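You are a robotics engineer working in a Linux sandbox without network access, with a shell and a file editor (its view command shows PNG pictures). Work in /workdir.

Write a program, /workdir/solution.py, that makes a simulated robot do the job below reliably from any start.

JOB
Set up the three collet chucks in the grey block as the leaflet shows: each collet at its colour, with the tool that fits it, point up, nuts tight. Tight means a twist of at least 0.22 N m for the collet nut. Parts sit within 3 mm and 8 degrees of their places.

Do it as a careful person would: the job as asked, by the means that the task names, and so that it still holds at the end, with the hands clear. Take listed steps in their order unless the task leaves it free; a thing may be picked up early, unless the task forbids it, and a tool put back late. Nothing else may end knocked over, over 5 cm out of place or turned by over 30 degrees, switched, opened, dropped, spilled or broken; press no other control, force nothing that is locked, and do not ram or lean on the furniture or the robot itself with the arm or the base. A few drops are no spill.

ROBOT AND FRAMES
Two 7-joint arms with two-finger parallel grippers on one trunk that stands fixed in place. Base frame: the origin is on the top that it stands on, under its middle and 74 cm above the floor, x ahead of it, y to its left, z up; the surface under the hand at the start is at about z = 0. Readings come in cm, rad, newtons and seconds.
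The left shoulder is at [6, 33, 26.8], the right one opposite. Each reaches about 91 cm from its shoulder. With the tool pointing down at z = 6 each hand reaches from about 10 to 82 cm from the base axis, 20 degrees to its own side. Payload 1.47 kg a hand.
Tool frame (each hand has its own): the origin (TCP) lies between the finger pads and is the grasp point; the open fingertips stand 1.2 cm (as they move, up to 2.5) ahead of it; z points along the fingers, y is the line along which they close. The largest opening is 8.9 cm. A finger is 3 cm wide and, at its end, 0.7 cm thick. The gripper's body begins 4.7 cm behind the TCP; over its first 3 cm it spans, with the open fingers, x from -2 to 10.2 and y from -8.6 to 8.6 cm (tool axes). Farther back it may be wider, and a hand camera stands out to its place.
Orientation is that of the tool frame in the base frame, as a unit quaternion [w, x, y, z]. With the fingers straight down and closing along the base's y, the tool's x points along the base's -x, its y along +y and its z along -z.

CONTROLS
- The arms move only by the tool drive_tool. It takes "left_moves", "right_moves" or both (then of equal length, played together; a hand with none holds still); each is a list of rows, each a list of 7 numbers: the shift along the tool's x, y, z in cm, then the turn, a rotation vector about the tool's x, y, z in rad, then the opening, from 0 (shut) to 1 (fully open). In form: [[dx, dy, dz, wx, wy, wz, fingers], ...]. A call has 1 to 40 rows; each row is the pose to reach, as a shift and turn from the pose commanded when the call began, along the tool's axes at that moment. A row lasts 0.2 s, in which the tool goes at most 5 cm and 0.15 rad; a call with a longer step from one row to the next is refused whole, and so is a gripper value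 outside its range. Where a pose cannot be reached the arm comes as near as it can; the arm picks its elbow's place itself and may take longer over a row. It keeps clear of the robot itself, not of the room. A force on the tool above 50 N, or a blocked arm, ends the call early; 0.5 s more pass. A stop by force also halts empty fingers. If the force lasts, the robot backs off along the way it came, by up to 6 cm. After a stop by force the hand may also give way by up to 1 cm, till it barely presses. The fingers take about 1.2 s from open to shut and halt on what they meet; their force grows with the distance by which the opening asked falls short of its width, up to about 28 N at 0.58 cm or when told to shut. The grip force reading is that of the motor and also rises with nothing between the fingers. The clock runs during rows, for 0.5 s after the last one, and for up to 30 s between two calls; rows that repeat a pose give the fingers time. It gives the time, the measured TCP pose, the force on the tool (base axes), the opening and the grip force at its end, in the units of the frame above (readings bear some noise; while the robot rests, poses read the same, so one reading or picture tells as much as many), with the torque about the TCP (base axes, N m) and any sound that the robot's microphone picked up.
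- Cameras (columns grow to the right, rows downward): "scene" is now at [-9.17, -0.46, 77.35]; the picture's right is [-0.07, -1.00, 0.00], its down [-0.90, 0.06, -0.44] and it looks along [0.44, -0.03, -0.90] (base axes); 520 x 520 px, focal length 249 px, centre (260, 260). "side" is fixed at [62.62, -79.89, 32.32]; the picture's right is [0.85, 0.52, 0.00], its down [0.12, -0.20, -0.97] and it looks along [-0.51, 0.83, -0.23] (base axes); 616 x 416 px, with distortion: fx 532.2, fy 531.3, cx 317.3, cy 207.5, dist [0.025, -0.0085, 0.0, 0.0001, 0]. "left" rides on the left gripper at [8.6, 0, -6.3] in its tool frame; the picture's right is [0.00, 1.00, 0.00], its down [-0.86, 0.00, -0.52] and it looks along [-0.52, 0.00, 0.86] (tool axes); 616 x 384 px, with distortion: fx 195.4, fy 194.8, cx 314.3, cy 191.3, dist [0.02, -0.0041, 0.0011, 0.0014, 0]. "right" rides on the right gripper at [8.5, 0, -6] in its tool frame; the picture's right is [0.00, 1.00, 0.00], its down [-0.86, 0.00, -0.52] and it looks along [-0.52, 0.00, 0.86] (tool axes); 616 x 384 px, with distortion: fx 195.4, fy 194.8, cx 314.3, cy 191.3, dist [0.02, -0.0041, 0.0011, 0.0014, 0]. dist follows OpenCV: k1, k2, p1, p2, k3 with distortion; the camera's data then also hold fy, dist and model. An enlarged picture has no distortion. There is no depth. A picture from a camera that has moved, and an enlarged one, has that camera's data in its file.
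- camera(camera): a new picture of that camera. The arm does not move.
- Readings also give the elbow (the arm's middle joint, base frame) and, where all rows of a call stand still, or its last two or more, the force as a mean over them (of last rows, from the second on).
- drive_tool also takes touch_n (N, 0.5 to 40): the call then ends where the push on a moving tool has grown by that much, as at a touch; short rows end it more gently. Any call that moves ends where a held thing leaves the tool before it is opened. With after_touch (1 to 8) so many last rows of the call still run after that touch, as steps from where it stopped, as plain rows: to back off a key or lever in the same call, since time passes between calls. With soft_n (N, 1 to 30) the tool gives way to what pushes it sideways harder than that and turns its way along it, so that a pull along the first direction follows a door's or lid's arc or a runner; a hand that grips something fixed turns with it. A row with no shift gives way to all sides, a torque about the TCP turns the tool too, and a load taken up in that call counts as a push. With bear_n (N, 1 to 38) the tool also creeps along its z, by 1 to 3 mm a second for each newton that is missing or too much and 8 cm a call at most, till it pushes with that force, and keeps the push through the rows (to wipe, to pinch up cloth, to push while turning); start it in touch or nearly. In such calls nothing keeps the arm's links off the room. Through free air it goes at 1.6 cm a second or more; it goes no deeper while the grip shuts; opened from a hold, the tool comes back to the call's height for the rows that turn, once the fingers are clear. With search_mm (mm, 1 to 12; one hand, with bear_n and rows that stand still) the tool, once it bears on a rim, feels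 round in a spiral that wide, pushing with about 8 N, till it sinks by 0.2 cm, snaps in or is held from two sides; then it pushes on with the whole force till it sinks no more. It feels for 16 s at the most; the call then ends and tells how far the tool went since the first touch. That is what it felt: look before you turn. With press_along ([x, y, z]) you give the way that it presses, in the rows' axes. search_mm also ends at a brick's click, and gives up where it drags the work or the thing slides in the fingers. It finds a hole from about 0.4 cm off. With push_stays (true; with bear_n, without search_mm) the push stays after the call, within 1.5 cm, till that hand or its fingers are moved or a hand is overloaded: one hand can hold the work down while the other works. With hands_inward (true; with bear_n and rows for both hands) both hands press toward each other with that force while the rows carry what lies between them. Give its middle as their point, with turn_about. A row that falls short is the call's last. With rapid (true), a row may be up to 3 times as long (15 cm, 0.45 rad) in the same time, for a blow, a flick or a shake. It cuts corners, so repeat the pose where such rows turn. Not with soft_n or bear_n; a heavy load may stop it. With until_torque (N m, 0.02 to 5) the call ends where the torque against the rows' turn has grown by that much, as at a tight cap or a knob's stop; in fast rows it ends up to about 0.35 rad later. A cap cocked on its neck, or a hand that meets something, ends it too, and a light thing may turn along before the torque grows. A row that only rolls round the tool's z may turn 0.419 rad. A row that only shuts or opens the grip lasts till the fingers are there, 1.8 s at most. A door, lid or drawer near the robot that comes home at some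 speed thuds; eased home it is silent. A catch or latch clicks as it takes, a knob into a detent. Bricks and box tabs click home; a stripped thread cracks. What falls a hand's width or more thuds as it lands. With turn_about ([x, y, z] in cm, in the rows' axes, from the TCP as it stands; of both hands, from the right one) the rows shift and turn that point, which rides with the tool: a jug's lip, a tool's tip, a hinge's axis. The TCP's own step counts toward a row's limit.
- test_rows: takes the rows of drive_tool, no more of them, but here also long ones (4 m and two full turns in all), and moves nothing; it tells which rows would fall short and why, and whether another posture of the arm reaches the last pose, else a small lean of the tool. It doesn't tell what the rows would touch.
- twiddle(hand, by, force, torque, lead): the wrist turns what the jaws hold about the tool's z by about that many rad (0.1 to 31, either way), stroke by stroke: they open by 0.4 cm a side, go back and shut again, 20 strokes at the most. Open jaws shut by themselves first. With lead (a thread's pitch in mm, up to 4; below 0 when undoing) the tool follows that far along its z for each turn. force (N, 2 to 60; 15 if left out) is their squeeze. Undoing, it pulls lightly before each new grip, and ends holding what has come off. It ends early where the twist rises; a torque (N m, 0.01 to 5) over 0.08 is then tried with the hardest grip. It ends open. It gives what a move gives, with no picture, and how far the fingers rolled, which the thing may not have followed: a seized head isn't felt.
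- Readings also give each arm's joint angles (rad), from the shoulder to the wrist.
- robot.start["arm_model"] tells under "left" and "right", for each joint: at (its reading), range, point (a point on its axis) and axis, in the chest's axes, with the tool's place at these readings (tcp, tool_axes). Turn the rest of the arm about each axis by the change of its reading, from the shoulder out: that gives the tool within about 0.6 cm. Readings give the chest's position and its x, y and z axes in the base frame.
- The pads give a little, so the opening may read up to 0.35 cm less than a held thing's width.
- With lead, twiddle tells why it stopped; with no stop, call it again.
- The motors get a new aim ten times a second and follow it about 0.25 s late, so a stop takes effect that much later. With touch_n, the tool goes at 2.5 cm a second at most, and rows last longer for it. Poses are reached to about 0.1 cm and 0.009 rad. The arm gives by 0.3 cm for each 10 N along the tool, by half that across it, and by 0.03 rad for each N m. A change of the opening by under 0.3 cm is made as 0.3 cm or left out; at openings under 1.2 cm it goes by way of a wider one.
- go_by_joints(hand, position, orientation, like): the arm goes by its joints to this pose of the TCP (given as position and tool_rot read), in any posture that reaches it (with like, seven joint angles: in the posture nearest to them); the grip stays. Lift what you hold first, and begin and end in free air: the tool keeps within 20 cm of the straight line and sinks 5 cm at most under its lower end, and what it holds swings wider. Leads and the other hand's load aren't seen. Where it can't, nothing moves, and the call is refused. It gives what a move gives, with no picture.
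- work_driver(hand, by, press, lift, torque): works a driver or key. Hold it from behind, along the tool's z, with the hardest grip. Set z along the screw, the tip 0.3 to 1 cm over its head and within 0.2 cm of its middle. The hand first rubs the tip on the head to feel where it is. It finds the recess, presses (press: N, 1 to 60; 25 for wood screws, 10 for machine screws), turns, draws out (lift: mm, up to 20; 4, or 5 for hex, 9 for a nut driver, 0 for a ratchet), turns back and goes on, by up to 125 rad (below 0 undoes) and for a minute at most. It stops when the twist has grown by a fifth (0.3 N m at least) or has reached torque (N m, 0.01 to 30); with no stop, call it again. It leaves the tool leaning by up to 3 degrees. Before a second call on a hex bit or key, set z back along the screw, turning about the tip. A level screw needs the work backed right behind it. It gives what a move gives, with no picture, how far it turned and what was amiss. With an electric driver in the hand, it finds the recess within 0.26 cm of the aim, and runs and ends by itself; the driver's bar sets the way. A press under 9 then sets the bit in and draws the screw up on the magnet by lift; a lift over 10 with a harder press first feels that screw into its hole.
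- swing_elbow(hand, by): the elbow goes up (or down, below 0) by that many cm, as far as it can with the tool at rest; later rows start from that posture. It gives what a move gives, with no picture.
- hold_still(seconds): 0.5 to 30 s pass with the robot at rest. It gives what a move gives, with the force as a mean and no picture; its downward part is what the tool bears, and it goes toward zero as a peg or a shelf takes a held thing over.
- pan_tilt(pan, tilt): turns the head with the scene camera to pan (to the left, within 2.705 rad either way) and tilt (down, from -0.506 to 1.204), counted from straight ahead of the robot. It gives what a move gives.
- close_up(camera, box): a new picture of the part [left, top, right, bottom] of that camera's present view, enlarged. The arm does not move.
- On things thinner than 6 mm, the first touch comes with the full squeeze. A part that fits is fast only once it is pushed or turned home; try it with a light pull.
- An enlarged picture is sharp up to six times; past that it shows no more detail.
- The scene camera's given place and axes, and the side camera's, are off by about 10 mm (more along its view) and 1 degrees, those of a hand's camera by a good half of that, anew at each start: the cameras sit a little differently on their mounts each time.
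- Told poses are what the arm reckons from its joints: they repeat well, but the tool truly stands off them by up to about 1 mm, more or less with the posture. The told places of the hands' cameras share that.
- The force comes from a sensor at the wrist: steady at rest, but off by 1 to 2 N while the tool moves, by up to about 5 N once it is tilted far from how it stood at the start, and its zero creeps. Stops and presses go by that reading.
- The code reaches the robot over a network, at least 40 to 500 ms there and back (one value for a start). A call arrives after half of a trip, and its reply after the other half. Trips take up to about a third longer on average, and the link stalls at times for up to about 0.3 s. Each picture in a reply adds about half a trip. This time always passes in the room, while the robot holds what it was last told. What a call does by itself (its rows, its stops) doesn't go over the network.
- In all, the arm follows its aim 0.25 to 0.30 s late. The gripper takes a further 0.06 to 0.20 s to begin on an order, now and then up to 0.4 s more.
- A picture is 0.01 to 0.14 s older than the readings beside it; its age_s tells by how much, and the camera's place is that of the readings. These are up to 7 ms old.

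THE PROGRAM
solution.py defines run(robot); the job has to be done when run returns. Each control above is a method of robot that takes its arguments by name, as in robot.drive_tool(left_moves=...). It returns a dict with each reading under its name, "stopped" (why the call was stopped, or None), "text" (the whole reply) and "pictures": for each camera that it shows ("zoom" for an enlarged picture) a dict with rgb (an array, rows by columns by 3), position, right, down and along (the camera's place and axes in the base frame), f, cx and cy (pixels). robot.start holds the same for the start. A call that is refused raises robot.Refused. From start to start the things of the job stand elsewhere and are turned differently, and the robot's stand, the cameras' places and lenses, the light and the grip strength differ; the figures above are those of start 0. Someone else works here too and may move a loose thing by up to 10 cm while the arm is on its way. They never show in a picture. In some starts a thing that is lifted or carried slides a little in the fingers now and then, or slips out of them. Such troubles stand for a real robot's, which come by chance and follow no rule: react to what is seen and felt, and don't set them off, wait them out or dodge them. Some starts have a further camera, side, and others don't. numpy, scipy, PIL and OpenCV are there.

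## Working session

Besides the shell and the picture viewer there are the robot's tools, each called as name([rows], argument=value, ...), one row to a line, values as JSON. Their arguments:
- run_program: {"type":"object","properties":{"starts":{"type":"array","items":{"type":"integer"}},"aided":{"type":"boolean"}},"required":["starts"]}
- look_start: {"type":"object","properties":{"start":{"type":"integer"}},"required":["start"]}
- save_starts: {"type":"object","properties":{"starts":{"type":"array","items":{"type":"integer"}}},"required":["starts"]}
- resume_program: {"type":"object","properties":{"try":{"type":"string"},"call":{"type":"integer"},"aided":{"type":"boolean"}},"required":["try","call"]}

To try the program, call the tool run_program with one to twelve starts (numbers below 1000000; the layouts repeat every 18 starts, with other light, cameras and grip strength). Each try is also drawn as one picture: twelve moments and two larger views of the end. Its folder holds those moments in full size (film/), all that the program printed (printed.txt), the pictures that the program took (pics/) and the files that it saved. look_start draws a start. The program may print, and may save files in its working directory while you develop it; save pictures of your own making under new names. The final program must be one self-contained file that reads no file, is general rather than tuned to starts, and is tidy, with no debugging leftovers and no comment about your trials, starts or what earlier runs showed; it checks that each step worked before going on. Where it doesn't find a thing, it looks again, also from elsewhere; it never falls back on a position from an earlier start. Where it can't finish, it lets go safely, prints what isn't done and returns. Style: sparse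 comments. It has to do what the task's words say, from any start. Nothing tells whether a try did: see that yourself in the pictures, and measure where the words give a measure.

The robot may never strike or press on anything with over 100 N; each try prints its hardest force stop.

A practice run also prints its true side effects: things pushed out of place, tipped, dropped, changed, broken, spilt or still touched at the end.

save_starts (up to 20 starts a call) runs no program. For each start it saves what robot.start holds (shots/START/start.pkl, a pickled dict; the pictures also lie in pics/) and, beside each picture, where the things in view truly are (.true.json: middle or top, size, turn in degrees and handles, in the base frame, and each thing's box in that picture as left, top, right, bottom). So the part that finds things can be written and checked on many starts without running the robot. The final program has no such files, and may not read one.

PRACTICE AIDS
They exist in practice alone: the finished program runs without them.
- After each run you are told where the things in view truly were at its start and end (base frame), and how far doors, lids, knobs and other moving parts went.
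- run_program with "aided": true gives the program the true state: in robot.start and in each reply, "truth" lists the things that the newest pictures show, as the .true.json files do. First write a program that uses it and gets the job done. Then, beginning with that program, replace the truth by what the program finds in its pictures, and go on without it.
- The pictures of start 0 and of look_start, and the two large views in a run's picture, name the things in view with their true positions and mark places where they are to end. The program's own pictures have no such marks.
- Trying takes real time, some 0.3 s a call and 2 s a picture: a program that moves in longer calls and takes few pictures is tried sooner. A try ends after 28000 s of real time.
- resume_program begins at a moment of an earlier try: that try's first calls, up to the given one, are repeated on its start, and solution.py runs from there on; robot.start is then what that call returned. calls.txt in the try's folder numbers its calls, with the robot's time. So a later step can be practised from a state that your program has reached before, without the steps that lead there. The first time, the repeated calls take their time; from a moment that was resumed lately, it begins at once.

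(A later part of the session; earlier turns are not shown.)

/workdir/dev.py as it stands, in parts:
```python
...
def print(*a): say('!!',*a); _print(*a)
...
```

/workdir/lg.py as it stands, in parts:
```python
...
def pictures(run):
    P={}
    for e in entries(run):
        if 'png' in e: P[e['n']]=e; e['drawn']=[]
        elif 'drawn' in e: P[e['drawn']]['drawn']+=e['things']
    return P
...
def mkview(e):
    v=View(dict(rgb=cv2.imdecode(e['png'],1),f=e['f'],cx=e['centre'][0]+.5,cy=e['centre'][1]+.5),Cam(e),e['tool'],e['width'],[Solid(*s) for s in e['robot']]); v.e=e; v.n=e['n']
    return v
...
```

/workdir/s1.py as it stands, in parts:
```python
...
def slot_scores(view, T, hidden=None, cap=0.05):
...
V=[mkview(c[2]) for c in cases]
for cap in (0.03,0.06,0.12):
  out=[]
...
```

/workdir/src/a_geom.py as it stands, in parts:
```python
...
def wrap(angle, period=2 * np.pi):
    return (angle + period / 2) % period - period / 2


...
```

```bash
cd /workdir && cat >> s1.py <<'E'
for cap in (0.12,0.2,0.4):
  for run,n,true in ('028_0',8,-28),('028_6',13,80),('028_7',16,45):
    e=pictures(run)[n]; v=mkview(e); s=slot_scores(v,e['drawn'][0][1],v.blocked,cap); k=s.argmax(); far=np.abs(wrap(np.arange(180)-k,180))>10
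    print(cap,run,wrap(k-true,180),round(s[k]-s[far].max(),2))
E
sed -i 's/for cap in (0.03,0.06,0.12)/for cap in (0.2,0.4)/' s1.py; python3 s1.py
```

```text
0.2 77 bad [('028_0', 9, 'insert', -28, -49, np.float64(0.03)), ('028_0', 10, 'examine', 1, -4, np.float64(1.23)), ('028_0', 20, 'insert', 0, 15, np.float64(0.04)), ('028_3', 22, 'insert', 3, -68, np.float64(0.02)), ('028_3', 26, 'insert', 1, 22, np.float64(0.08)), ('028_6', 14, 'insert', 81, -30, np.float64(0.11)), ('028_7', 20, 'look', 81, -5, np.float64(0.56)), ('028_7', 32, 'insert', 0, 9, np.float64(0.05))]
rms good 1.1867816581938533 margins [0.26 0.96 1.65]
0.4 77 bad [('028_0', 9, 'insert', -28, -12, np.float64(0.0)), ('028_0', 10, 'examine', 1, -4, np.float64(0.92)), ('028_0', 16, 'insert', 0, 40, np.float64(0.01)), ('028_0', 20, 'insert', 0, 15, np.float64(0.19)), ('028_6', 14, 'insert', 81, -30, np.float64(0.13)), ('028_6', 15, 'insert', 82, -32, np.float64(0.13)), ('028_7', 20, 'look', 81, -5, np.float64(0.72)), ('028_7', 32, 'insert', 0, 4, np.float64(0.03)), ('028_13', 10, 'insert', 0, 38, np.float64(0.06))]
rms good 1.3215441245904114 margins [0.09 0.65 1.26]
0.12 028_0 -46.0 0.21
0.12 028_6 -1.0 0.3
0.12 028_7 0.0 0.48
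0.2 028_0 -46.0 0.29
0.2 028_6 -1.0 0.26
0.2 028_7 0.0 0.76
0.4 028_0 -46.0 0.03
0.4 028_6 -1.0 0.09
0.4 028_7 0.0 0.71
```

```bash
cd /workdir && for s in 0 3 6 7 13; do grep "SIGHT" runs/028_start$s/say.txt | grep -v chuck | sed -e "s/true-est/te/g; s/^/$s /" | cut -d' ' -f1,3,7-; done | sort -k3,4 -s | awk '{print}' | cut -c1-110 | head -130
```

```text
0 p47 black tap sup 0.65 dz -0.16 te [-0.06  0.07  0.16] tilt 1/0.0
3 p57 black tap sup 0.70 dz 0.16 te [ 0.02  0.09 -0.16] tilt 1/0.0
6 p102 black tap sup 0.66 dz -0.39 te [0.03 0.04 0.39] tilt 0/0.0
7 p63 black tap sup 0.55 dz -0.06 te [-0.04 -0.01  0.06] tilt 1/0.0
7 p64 black tap sup 0.78 dz -0.20 te [ 0.02 -0.03  0.2 ] tilt 1/0.0
0 p29 blue collet sup 0.93 dz -0.00 te [-0.   -0.06  0.05] tilt 1/0.0
3 p35 blue collet sup 0.84 dz -0.05 te [-0.01  0.05  0.1 ] tilt 1/0.0
6 p53 blue collet sup 0.92 dz 0.23 te [-0.01  0.   -0.18] tilt 1/0.0
7 p41 blue collet sup 0.88 dz 0.00 te [-0.06 -0.01  0.05] tilt 1/0.0
13 p32 blue collet sup 0.98 dz 0.08 te [-0.02  0.12 -0.03] tilt 0/0.0
0 p37 gold drill sup 0.60 dz -0.15 te [ 0.01 -0.03  0.15] tilt 0/0.0
0 p38 gold drill sup 0.55 dz 0.03 te [-0.01 -0.02 -0.03] tilt 0/0.0
0 p39 gold drill sup 0.55 dz 0.05 te [-0.06  0.01 -0.05] tilt 0/0.0
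3 p47 gold drill sup 0.60 dz -0.14 te [0.07 0.07 0.24] tilt 1/0.0
3 p48 gold drill sup 0.55 dz 0.04 te [0.08 0.06 0.06] tilt 1/0.0
3 p49 gold drill sup 0.00 dz -0.00 te [0.08 0.06 0.1 ] tilt 1/0.0
6 p61 gold drill sup 0.61 dz -0.10 te [-0.06  0.02  0.1 ] tilt 0/0.0
7 p49 gold drill sup 0.50 dz 0.46 te [-0.06 -0.04 -0.46] tilt 4/0.0
7 p50 gold drill sup 0.62 dz 0.46 te [ 0.03  0.11 -0.46] tilt 4/0.0
7 p51 gold drill sup 0.44 dz 0.40 te [-0.07 -0.02 -0.4 ] tilt 4/0.0
7 p53 gold drill sup 0.60 dz -0.06 te [-0.07 -0.05  0.06] tilt 1/0.0
7 p54 gold drill sup 0.48 dz 0.11 te [-0.09 -0.04 -0.11] tilt 1/0.0
7 p55 gold drill sup 0.46 dz -0.08 te [-0.04 -0.03  0.08] tilt 1/0.0
13 p40 gold drill sup 0.64 dz -0.18 te [-0.03 -0.01  0.18] tilt 1/0.0
0 p51 nut sup 0.91 dz 0.14 te [-0.13  0.01 -0.12] tilt 1/0.0
0 p53 nut sup 0.65 dz -0.04 te [ 0.01 -0.13  0.05] tilt 0/0.0
0 p57 nut sup 0.79 dz 0.11 te [-0.08  0.12 -0.1 ] tilt 1/0.0
0 p59 nut sup 0.83 dz 0.05 te [-0.12  0.01 -0.05] tilt 0/0.0
0 p63 nut sup 0.89 dz 0.13 te [ 0.09  0.1  -0.12] tilt 1/0.0
0 p65 nut sup 0.84 dz 0.06 te [-0.03  0.06 -0.06] tilt 0/0.0
3 p61 nut sup 0.86 dz 0.08 te [-0.08  0.01 -0.07] tilt 1/0.0
3 p63 nut sup 0.76 dz 0.03 te [-0.02  0.03 -0.03] tilt 1/0.0
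3 p70 nut sup 0.87 dz 0.12 te [ 0.15  0.02 -0.11] tilt 0/0.0
3 p72 nut sup 0.69 dz 0.13 te [-0.03  0.03 -0.13] tilt 0/0.0
3 p76 nut sup 0.87 dz 0.14 te [ 0.04 -0.02 -0.12] tilt 1/0.0
3 p78 nut sup 0.85 dz 0.08 te [ 0.01  0.02 -0.07] tilt 0/0.0
6 p106 nut sup 0.82 dz 0.05 te [-0.15 -0.07 -0.03] tilt 0/0.0
6 p108 nut sup 0.78 dz 0.09 te [-0.04  0.12 -0.09] tilt 0/0.0
6 p112 nut sup 0.77 dz 0.05 te [-0.12 -0.05 -0.03] tilt 0/0.0
6 p114 nut sup 0.72 dz 0.09 te [-0.14  0.02 -0.09] tilt 1/0.0
6 p118 nut sup 0.82 dz 0.19 te [-0.12  0.13 -0.17] tilt 0/0.0
6 p120 nut sup 0.82 dz 0.03 te [ 0.   -0.1  -0.02] tilt 0/0.0
7 p68 nut sup 0.84 dz -0.11 te [-0.05 -0.02  0.12] tilt 1/0.0
7 p70 nut sup 0.74 dz -0.00 te [-0.08 -0.04  0.01] tilt 0/0.0
7 p74 nut sup 0.78 dz -0.08 te [ 0.04 -0.05  0.1 ] tilt 0/0.0
7 p76 nut sup 0.73 dz 0.02 te [-0.09 -0.01 -0.02] tilt 0/0.0
7 p80 nut sup 0.82 dz 0.13 te [-0.04  0.07 -0.11] tilt 0/0.0
7 p82 nut sup 0.83 dz 0.05 te [-0.06  0.03 -0.05] tilt 0/0.0
0 p25 red collet sup 0.85 dz 0.03 te [-0.03 -0.13  0.02] tilt 1/0.0
3 p31 red collet sup 0.98 dz -0.03 te [0.1  0.06 0.08] tilt 1/0.0
6 p46 red collet sup 0.97 dz -0.04 te [-0.01  0.02  0.09] tilt 0/0.0
7 p37 red collet sup 0.84 dz -0.01 te [-0.05 -0.02  0.06] tilt 1/0.0
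13 p28 red collet sup 0.94 dz -0.06 te [ 0.08 -0.    0.11] tilt 1/0.0
0 p43 silver reamer sup 0.77 dz 0.03 te [-0.11  0.07 -0.03] tilt 1/0.0
3 p53 silver reamer sup 0.82 dz -0.02 te [-0.01  0.11  0.02] tilt 0/0.0
6 p98 silver reamer sup 0.78 dz -0.10 te [0.01 0.09 0.1 ] tilt 0/0.0
7 p59 silver reamer sup 0.82 dz 0.04 te [-0.05  0.02 -0.04] tilt 1/0.0
0 p33 yellow collet sup 0.69 dz -0.04 te [ 0.   -0.08  0.09] tilt 0/0.0
3 p43 yellow collet sup 0.69 dz 0.05 te [-0.   -0.06 -0.  ] tilt 0/0.0
6 p57 yellow collet sup 0.92 dz -0.02 te [-0.04 -0.02  0.07] tilt 0/0.0
7 p45 yellow collet sup 0.74 dz -0.15 te [ 0.11 -0.01  0.2 ] tilt 1/0.0
13 p36 yellow collet sup 0.74 dz -0.02 te [ 0.05 -0.    0.07] tilt 1/0.0
```

```bash
cd /workdir && sed -n '/fill red 2/,/fill blue 2/p' runs/028_start7/say.txt | cut -c1-190| cut -d' ' -f2,4-; python3 lg.py 028_7:48,49,50,53,63 028_3:49 028_6:102,53 028_0:38 cols=3 gamma=0.7
```

```text
p45 ===== fill red 2
p45 go approach right [ 38.7 -39.2   8.5] yaw 90 pitch 0 cost 0.0
p46 observe eye [ 39. -48.  26.] missing []
p47  refine gold drill sup 0.67 [ 39.45 -39.27   0.5 ] true-est [-0.05  0.07 -0.  ] tilt 0/0.0
p47 go insert right [22.  -2.5 17.7] yaw 147 pitch 0 cost 0.0
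p48  fit gold drill sup 1.00 foot [21.9  -2.45 14.46] d [-0.14  0.01  0.26] deg [ 0.1  2.5 -0. ]
p48  GRIP prior true-est [-0.02  0.01  0.02] tilt 0/0.2 | post true-est [0.   0.01 0.02] tilt 0/0.2
p48  fit stack sup 0.75 foot [22.01 -2.5  -0.  ] d [0.03 0.01 0.  ] deg [0.  0.  0.2]
p48  feel False tcp [22.06 -2.44 19.18] foot [22.04 -2.46 11.12] F [0.0, 0.1, -0.1] w 0.81
p48 SEARCH 05] None
p49  SIGHT gold drill sup 0.50 dz 0.46 true-est [-0.06 -0.04 -0.46] tilt 4/0.0
p49 go look right [24.1 -7.1 25.2] yaw 120 pitch -15 cost 0.5
p50  SIGHT gold drill sup 0.62 dz 0.46 true-est [ 0.03  0.11 -0.46] tilt 4/0.0
p50 go look right [26.1 -5.4 25.2] yaw 150 pitch -15 cost 0.5
p51  SIGHT gold drill sup 0.44 dz 0.40 true-est [-0.07 -0.02 -0.4 ] tilt 4/0.0
p51 !! red: the gold drill stands too high
p51 go approach right [22.  -2.5 15. ] yaw 165 pitch 0 cost 0.0
p51 go insert right [22.  -2.5 17.6] yaw 165 pitch 0 cost 0.0
p52  fit gold drill sup 0.98 foot [22.   -2.53 14.07] d [ 0.03 -0.01  0.67] deg [ 0.3  5.  -0.1]
p52  GRIP prior true-est [-0.07 -0.01  0.44] tilt 2/0.1 | post true-est [ 0.15 -0.01 -0.13] tilt 2/4.1
p52  fit stack sup 0.68 foot [22.05 -2.45 -0.  ] d [0.05 0.04 0.  ] deg [0.  0.  0.7]
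p52  feel False tcp [22.56 -2.56 15.04] foot [22.01 -2.41  6.52] F [0.1, -0.2, 1.0] w 0.81
p53  SIGHT gold drill sup 0.60 dz -0.06 true-est [-0.07 -0.05  0.06] tilt 1/0.0
p53 go look right [26.2 -5.3 25.2] yaw 150 pitch -15 cost 0.5
p54  SIGHT gold drill sup 0.48 dz 0.11 true-est [-0.09 -0.04 -0.11] tilt 1/0.0
p54 go look right [27.1 -2.9 25.2] yaw 180 pitch -15 cost 0.5
p55  SIGHT gold drill sup 0.46 dz -0.08 true-est [-0.04 -0.03  0.08] tilt 1/0.0
p55 ===== fill blue 2
```

View /workdir/v/a.png

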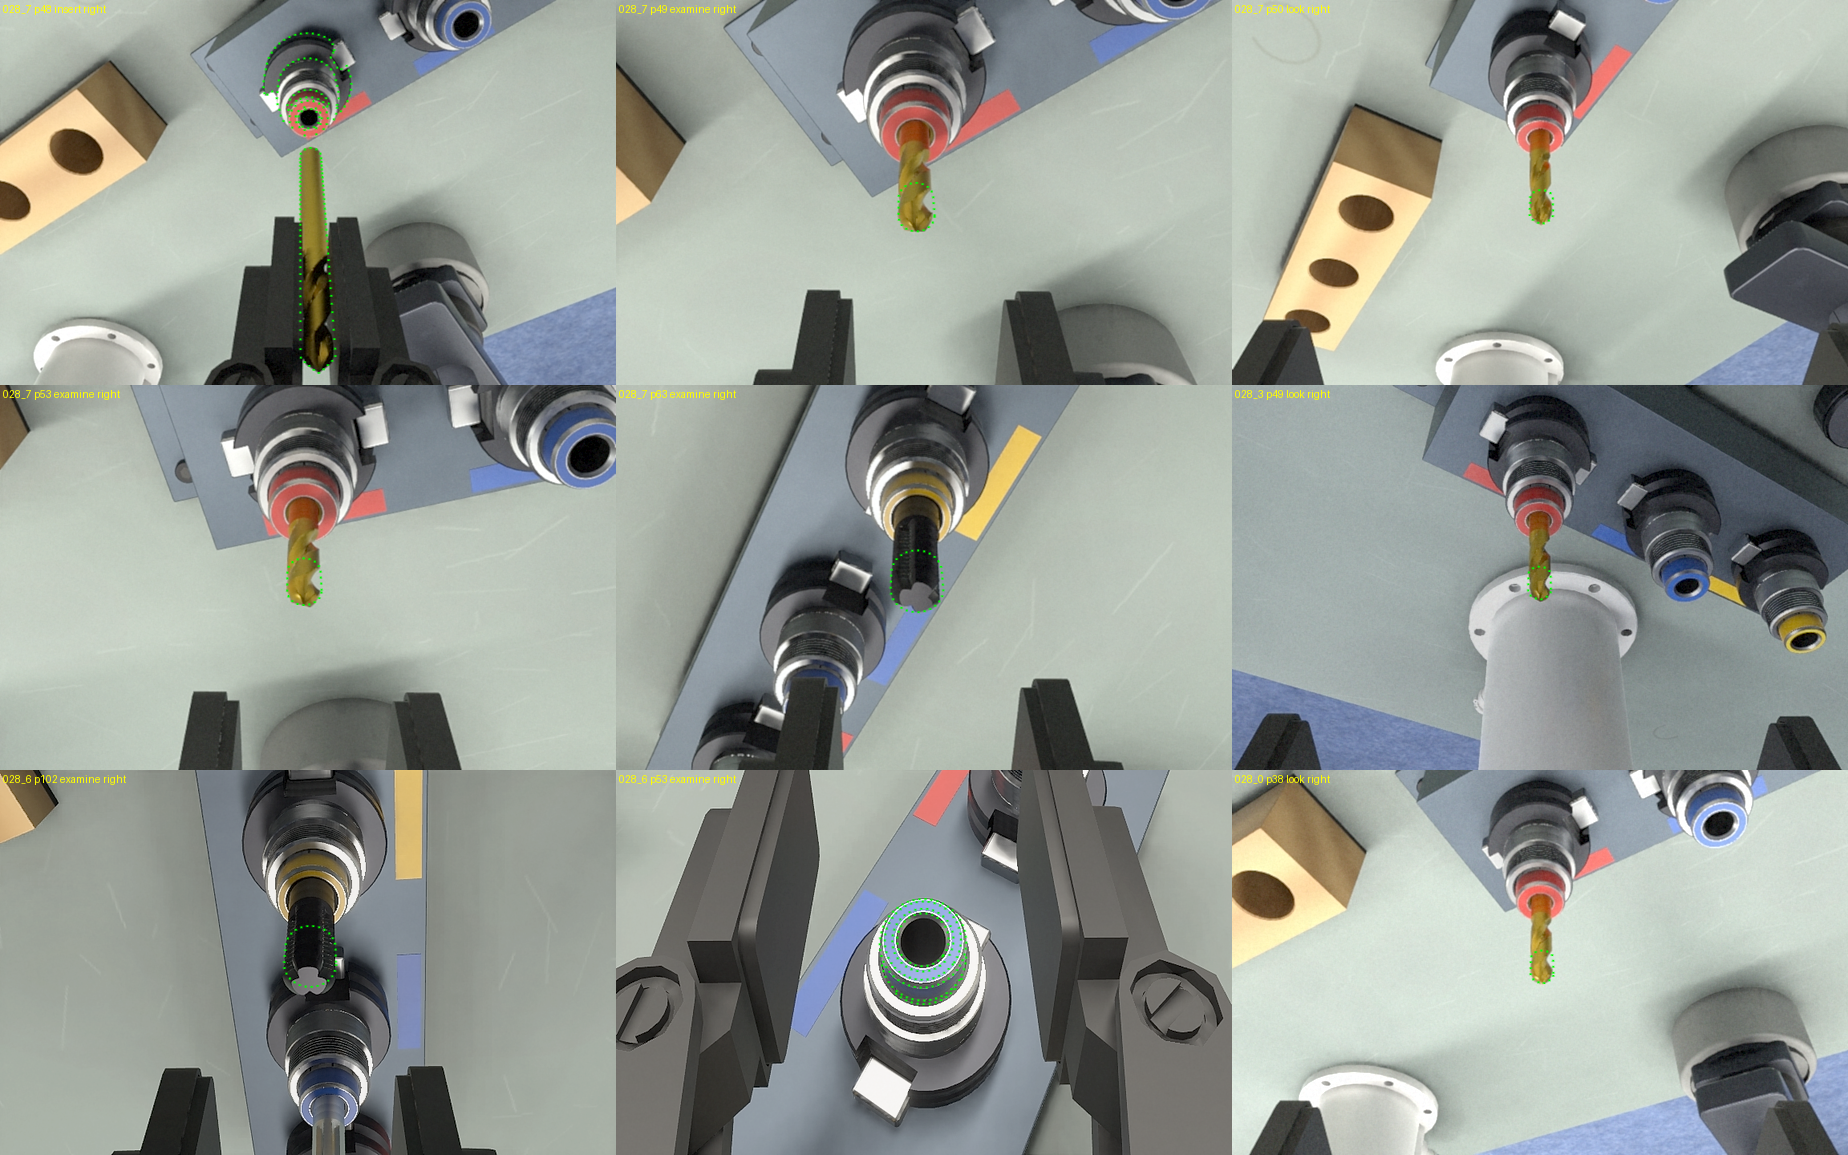

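```bash
cd /workdir && sed -n '/fill blue 2/,$p' runs/028_start13/say.txt | cut -c1-190| cut -d' ' -f1,2,4- | head -40; grep -B6 -A3 "STOPPED" runs/028_start6/say.txt | cut -c1-200 | head -30; grep -A12 "fill yellow 2" runs/028_start6/say.txt | cut -c1-200; ls runs/028_start13/pics | wc -l
```

```text
[158 p40 ===== fill blue 2
[160 p40 go approach right [ 41.2 -32.9   8.5] yaw 45 pitch 0 cost 0.0
[162 p41 observe eye [ 35. -39.  25.] missing []
[164 p42  refine silver reamer sup 0.73 [ 41.14 -32.97   0.5 ] true-est [ 0.16  0.17 -0.  ] tilt 0/0.0
[167 p42 STOPPED drive_tool stopped in row 7 (right hand): the held thing left the tool; the commanded pose is now the measured one 3.6 0.0
[168 p42 !! blue: the silver reamer slipped out of the fingers
[172 p42 go look right [ 43.2 -26.6  28.3] yaw 60 pitch 15 cost 0.2
[174 p43  refine grey block sup 0.68 [26.96 -5.5  -0.  ] 
[174 p43 observe eye [ 40. -32.  36.] missing []
[174 p43 !! blue: the silver reamer is out of reach
[174 p43 !! blue: the silver reamer is out of reach
[174 p43 !! blue: the silver reamer is out of reach
[174 p43 !! blue: the silver reamer is out of reach
[174 p43 !! blue: the silver reamer is out of reach
[174 p43 !! blue: the silver reamer is out of reach
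[174 p43 !! blue: the silver reamer is out of reach
[174 p43 !! blue: the silver reamer is out of reach
[174 p43 !! blue: the silver reamer is out of reach
[174 p43 !! blue: the silver reamer is out of reach
[174 p43 !! blue: the silver reamer is out of reach
[174 p43 !! Stopped: the silver reamer could not be set in at blue.
[176 p43 !! Not done: nut at red, silver reamer at blue, nut at blue, black tap at yellow, nut at yellow, tightening at red, tightening at blue, tightening at yellow.
[176 p43 end
[232 p45 470s]  feel False tcp [ 22.54 -12.16  13.16] foot [ 22.02 -12.5    8.02] F [1.2, 0.8, 0.5] w 1.95
[235 p46 473s]  SIGHT red collet sup 0.97 dz -0.04 true-est [-0.01  0.02  0.09] tilt 0/0.0
[235 p46 473s] ===== fill blue 1
[237 p46 478s] go approach right [ 17.8 -50.1   5. ] yaw 150 pitch -15 cost 0.9
[239 p47 479s] observe eye [ 26. -55.  21.] missing []
[241 p48 483s]  refine blue collet sup 0.94 [ 17.56 -50.21   0.  ] true-est [-0.06  0.01  0.  ] tilt 0/0.0
[246 p48 490s] STOPPED drive_tool stopped in row 7 (right hand): the held thing left the tool; the commanded pose is now the measured one 8.88 0.0
[246 p48 490s] ['heard: thud']
[247 p48 491s] !! blue: the blue collet slipped out of the fingers
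[251 p48 496s] go look right [ 32.3 -33.4  27.6] yaw 90 pitch 15 cost 0.2
--
[463 p105 822s]  feel False tcp [ 22.28 -12.35  13.38] foot [ 22.07 -12.47  10.09] F [1.5, 0.3, 0.6] w 3.76
[466 p106 825s]  SIGHT nut sup 0.82 dz 0.05 true-est [-0.15 -0.07 -0.03] tilt 0/0.0
[466 p106 825s] ===== tighten red 4
[468 p106 828s] go twist right [ 22.1 -12.5  13. ] yaw 75 pitch 0 cost 0.0
[470 p107 829s]  fit stack sup 0.78 foot [ 22.05 -12.57  -0.  ] d [-0.03 -0.09  0.  ] deg [0.  0.  0.1]
[472 p107 895s] twiddle [22.04, -12.47, 12.67] 2.967 43] fingers rolled: 16.581 strokes: 6
[473 p107 921s] STOPPED twiddle the twist at the wrist rose to the torque asked for 8.88 5.51
[473 p107 921s] twiddle [21.95, -12.39, 12.62] 1.698 43] fingers rolled: 2.339 strokes: 3 stopped: the twist at the wrist rose to the torque asked for
[476 p108 924s]  SIGHT nut sup 0.78 dz 0.09 true-est [-0.04  0.12 -0.09] tilt 0/0.0
[476 p108 924s] ===== fill blue 3
--
[494 p111 953s]  feel False tcp [ 22.26 -19.86  13.33] foot [ 22.07 -19.98  10.07] F [1.1, 0.1, 0.3] w 3.76
[497 p112 957s]  SIGHT nut sup 0.77 dz 0.05 true-est [-0.12 -0.05 -0.03] tilt 0/0.0
[497 p112 957s] ===== tighten blue 4
[501 p112 959s] go twist right [ 22.1 -20.   13. ] yaw -165 pitch 0 cost 0.0
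[503 p113 960s]  fit stack sup 0.73 foot [ 22.07 -19.97  -0.  ] d [0.02 0.03 0.  ] deg [ 0.   0.  -0.5]
[505 p113 1033s] twiddle [22.01, -19.92, 12.54] 3.06 43] fingers rolled: 19.024 strokes: 7
[506 p113 1056s] STOPPED twiddle the twist at the wrist rose to the torque asked for 8.88 5.51
[506 p113 1056s] twiddle [21.98, -19.9, 12.53] 0.55 43] fingers rolled: 0.017 strokes: 2 stopped: the twist at the wrist rose to the torque asked for
[434 p98 766s] ===== fill yellow 2
[436 p98 776s] go approach right [ 35.1 -28.5   8.5] yaw 75 pitch 0 cost 0.0
[438 p99 777s]  refine grey block sup 0.75 [ 22.05 -20.1   -0.  ] 
[438 p99 778s] observe eye [ 33. -37.  26.] missing []
[440 p100 781s]  refine black tap sup 0.77 [ 35.15 -28.65   0.5 ] true-est [0.05 0.15 0.  ] tilt 0/0.0
[445 p100 788s] go insert right [ 22.1 -27.5  17.6] yaw 87 pitch -0 cost 0.0
[446 p101 789s]  fit black tap sup 0.82 foot [ 22.13 -27.16  14.39] d [-0.25 -0.02  0.4 ] deg [-0.  2. -0.]
[446 p101 789s]  GRIP prior true-est [-0.1  -0.02 -0.01] tilt 0/0.3 | post true-est [-0.08 -0.02 -0.05] tilt 0/0.2
[446 p101 789s]  fit stack sup 0.81 foot [ 22.07 -27.57  -0.  ] d [-0.01 -0.08  0.  ] deg [ 0.   0.  -0.3]
[447 p101 795s]  feel False tcp [ 22.07 -27.56  14.69] foot [ 22.07 -27.52   6.61] F [0.1, -0.2, 0.6] w 1.19
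[450 p102 798s]  SIGHT black tap sup 0.66 dz -0.39 true-est [0.03 0.04 0.39] tilt 0/0.0
[450 p102 798s] ===== fill red 3
[452 p102 800s] go approach right [ 28.4 -33.    3.2] yaw 165 pitch -15 cost 0.8
96
```

```bash
cd /workdir && python3 lg.py 028_13:42,43 028_6:48,49,50,51 cols=3; grep -A12 "STOPPED drive" runs/027_start13/say.txt | head -5 | cut -c1-200;  grep -B5 "STOPPED drive" runs/027_start13/say.txt | cut -c1-200
```

```text
[311 p56 561s] STOPPED drive_tool stopped in row 7 (left hand): the held thing left the tool; the commanded pose is now the measured one
[311 p56 561s] ['heard: thud']
[311 p56 561s] !! Stopped: the left hand was stopped on its way: stopped in row 7 (left hand): the held thing left the tool; the commanded pose is now the measured one.
[313 p56 565s] !! Not done: red collet at red, gold drill at red, nut at red, chuck at blue, blue collet at blue, silver reamer at blue, nut at blue, chuck at yellow, yellow collet at yellow, black ta
[313 p56 565s] end
[304 p55 547s] go insert left [26.7 -5.2 10.1] yaw 46 pitch -1 cost 0.0
[305 p56 548s]  fit chuck sup 0.63 foot [26.71 -5.27 11.19] d [ 0.27 -0.    0.07] deg [ 0.1  3.  -0.6]
[305 p56 548s]  fit grey block sup 0.93 foot [26.86 -5.02 -0.  ] d [-0.01  0.04  0.  ] deg [ 0.   0.  -0.1]
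[307 p56 554s]  feel False tcp [26.54 -5.44 18.57] foot [26.83 -5.14  9.04] F [-0.2 -0.2 -2.4] w 3.0
[309 p56 557s] !! blue: the chuck does not go in at blue
[311 p56 561s] STOPPED drive_tool stopped in row 7 (left hand): the held thing left the tool; the commanded pose is now the measured one
```

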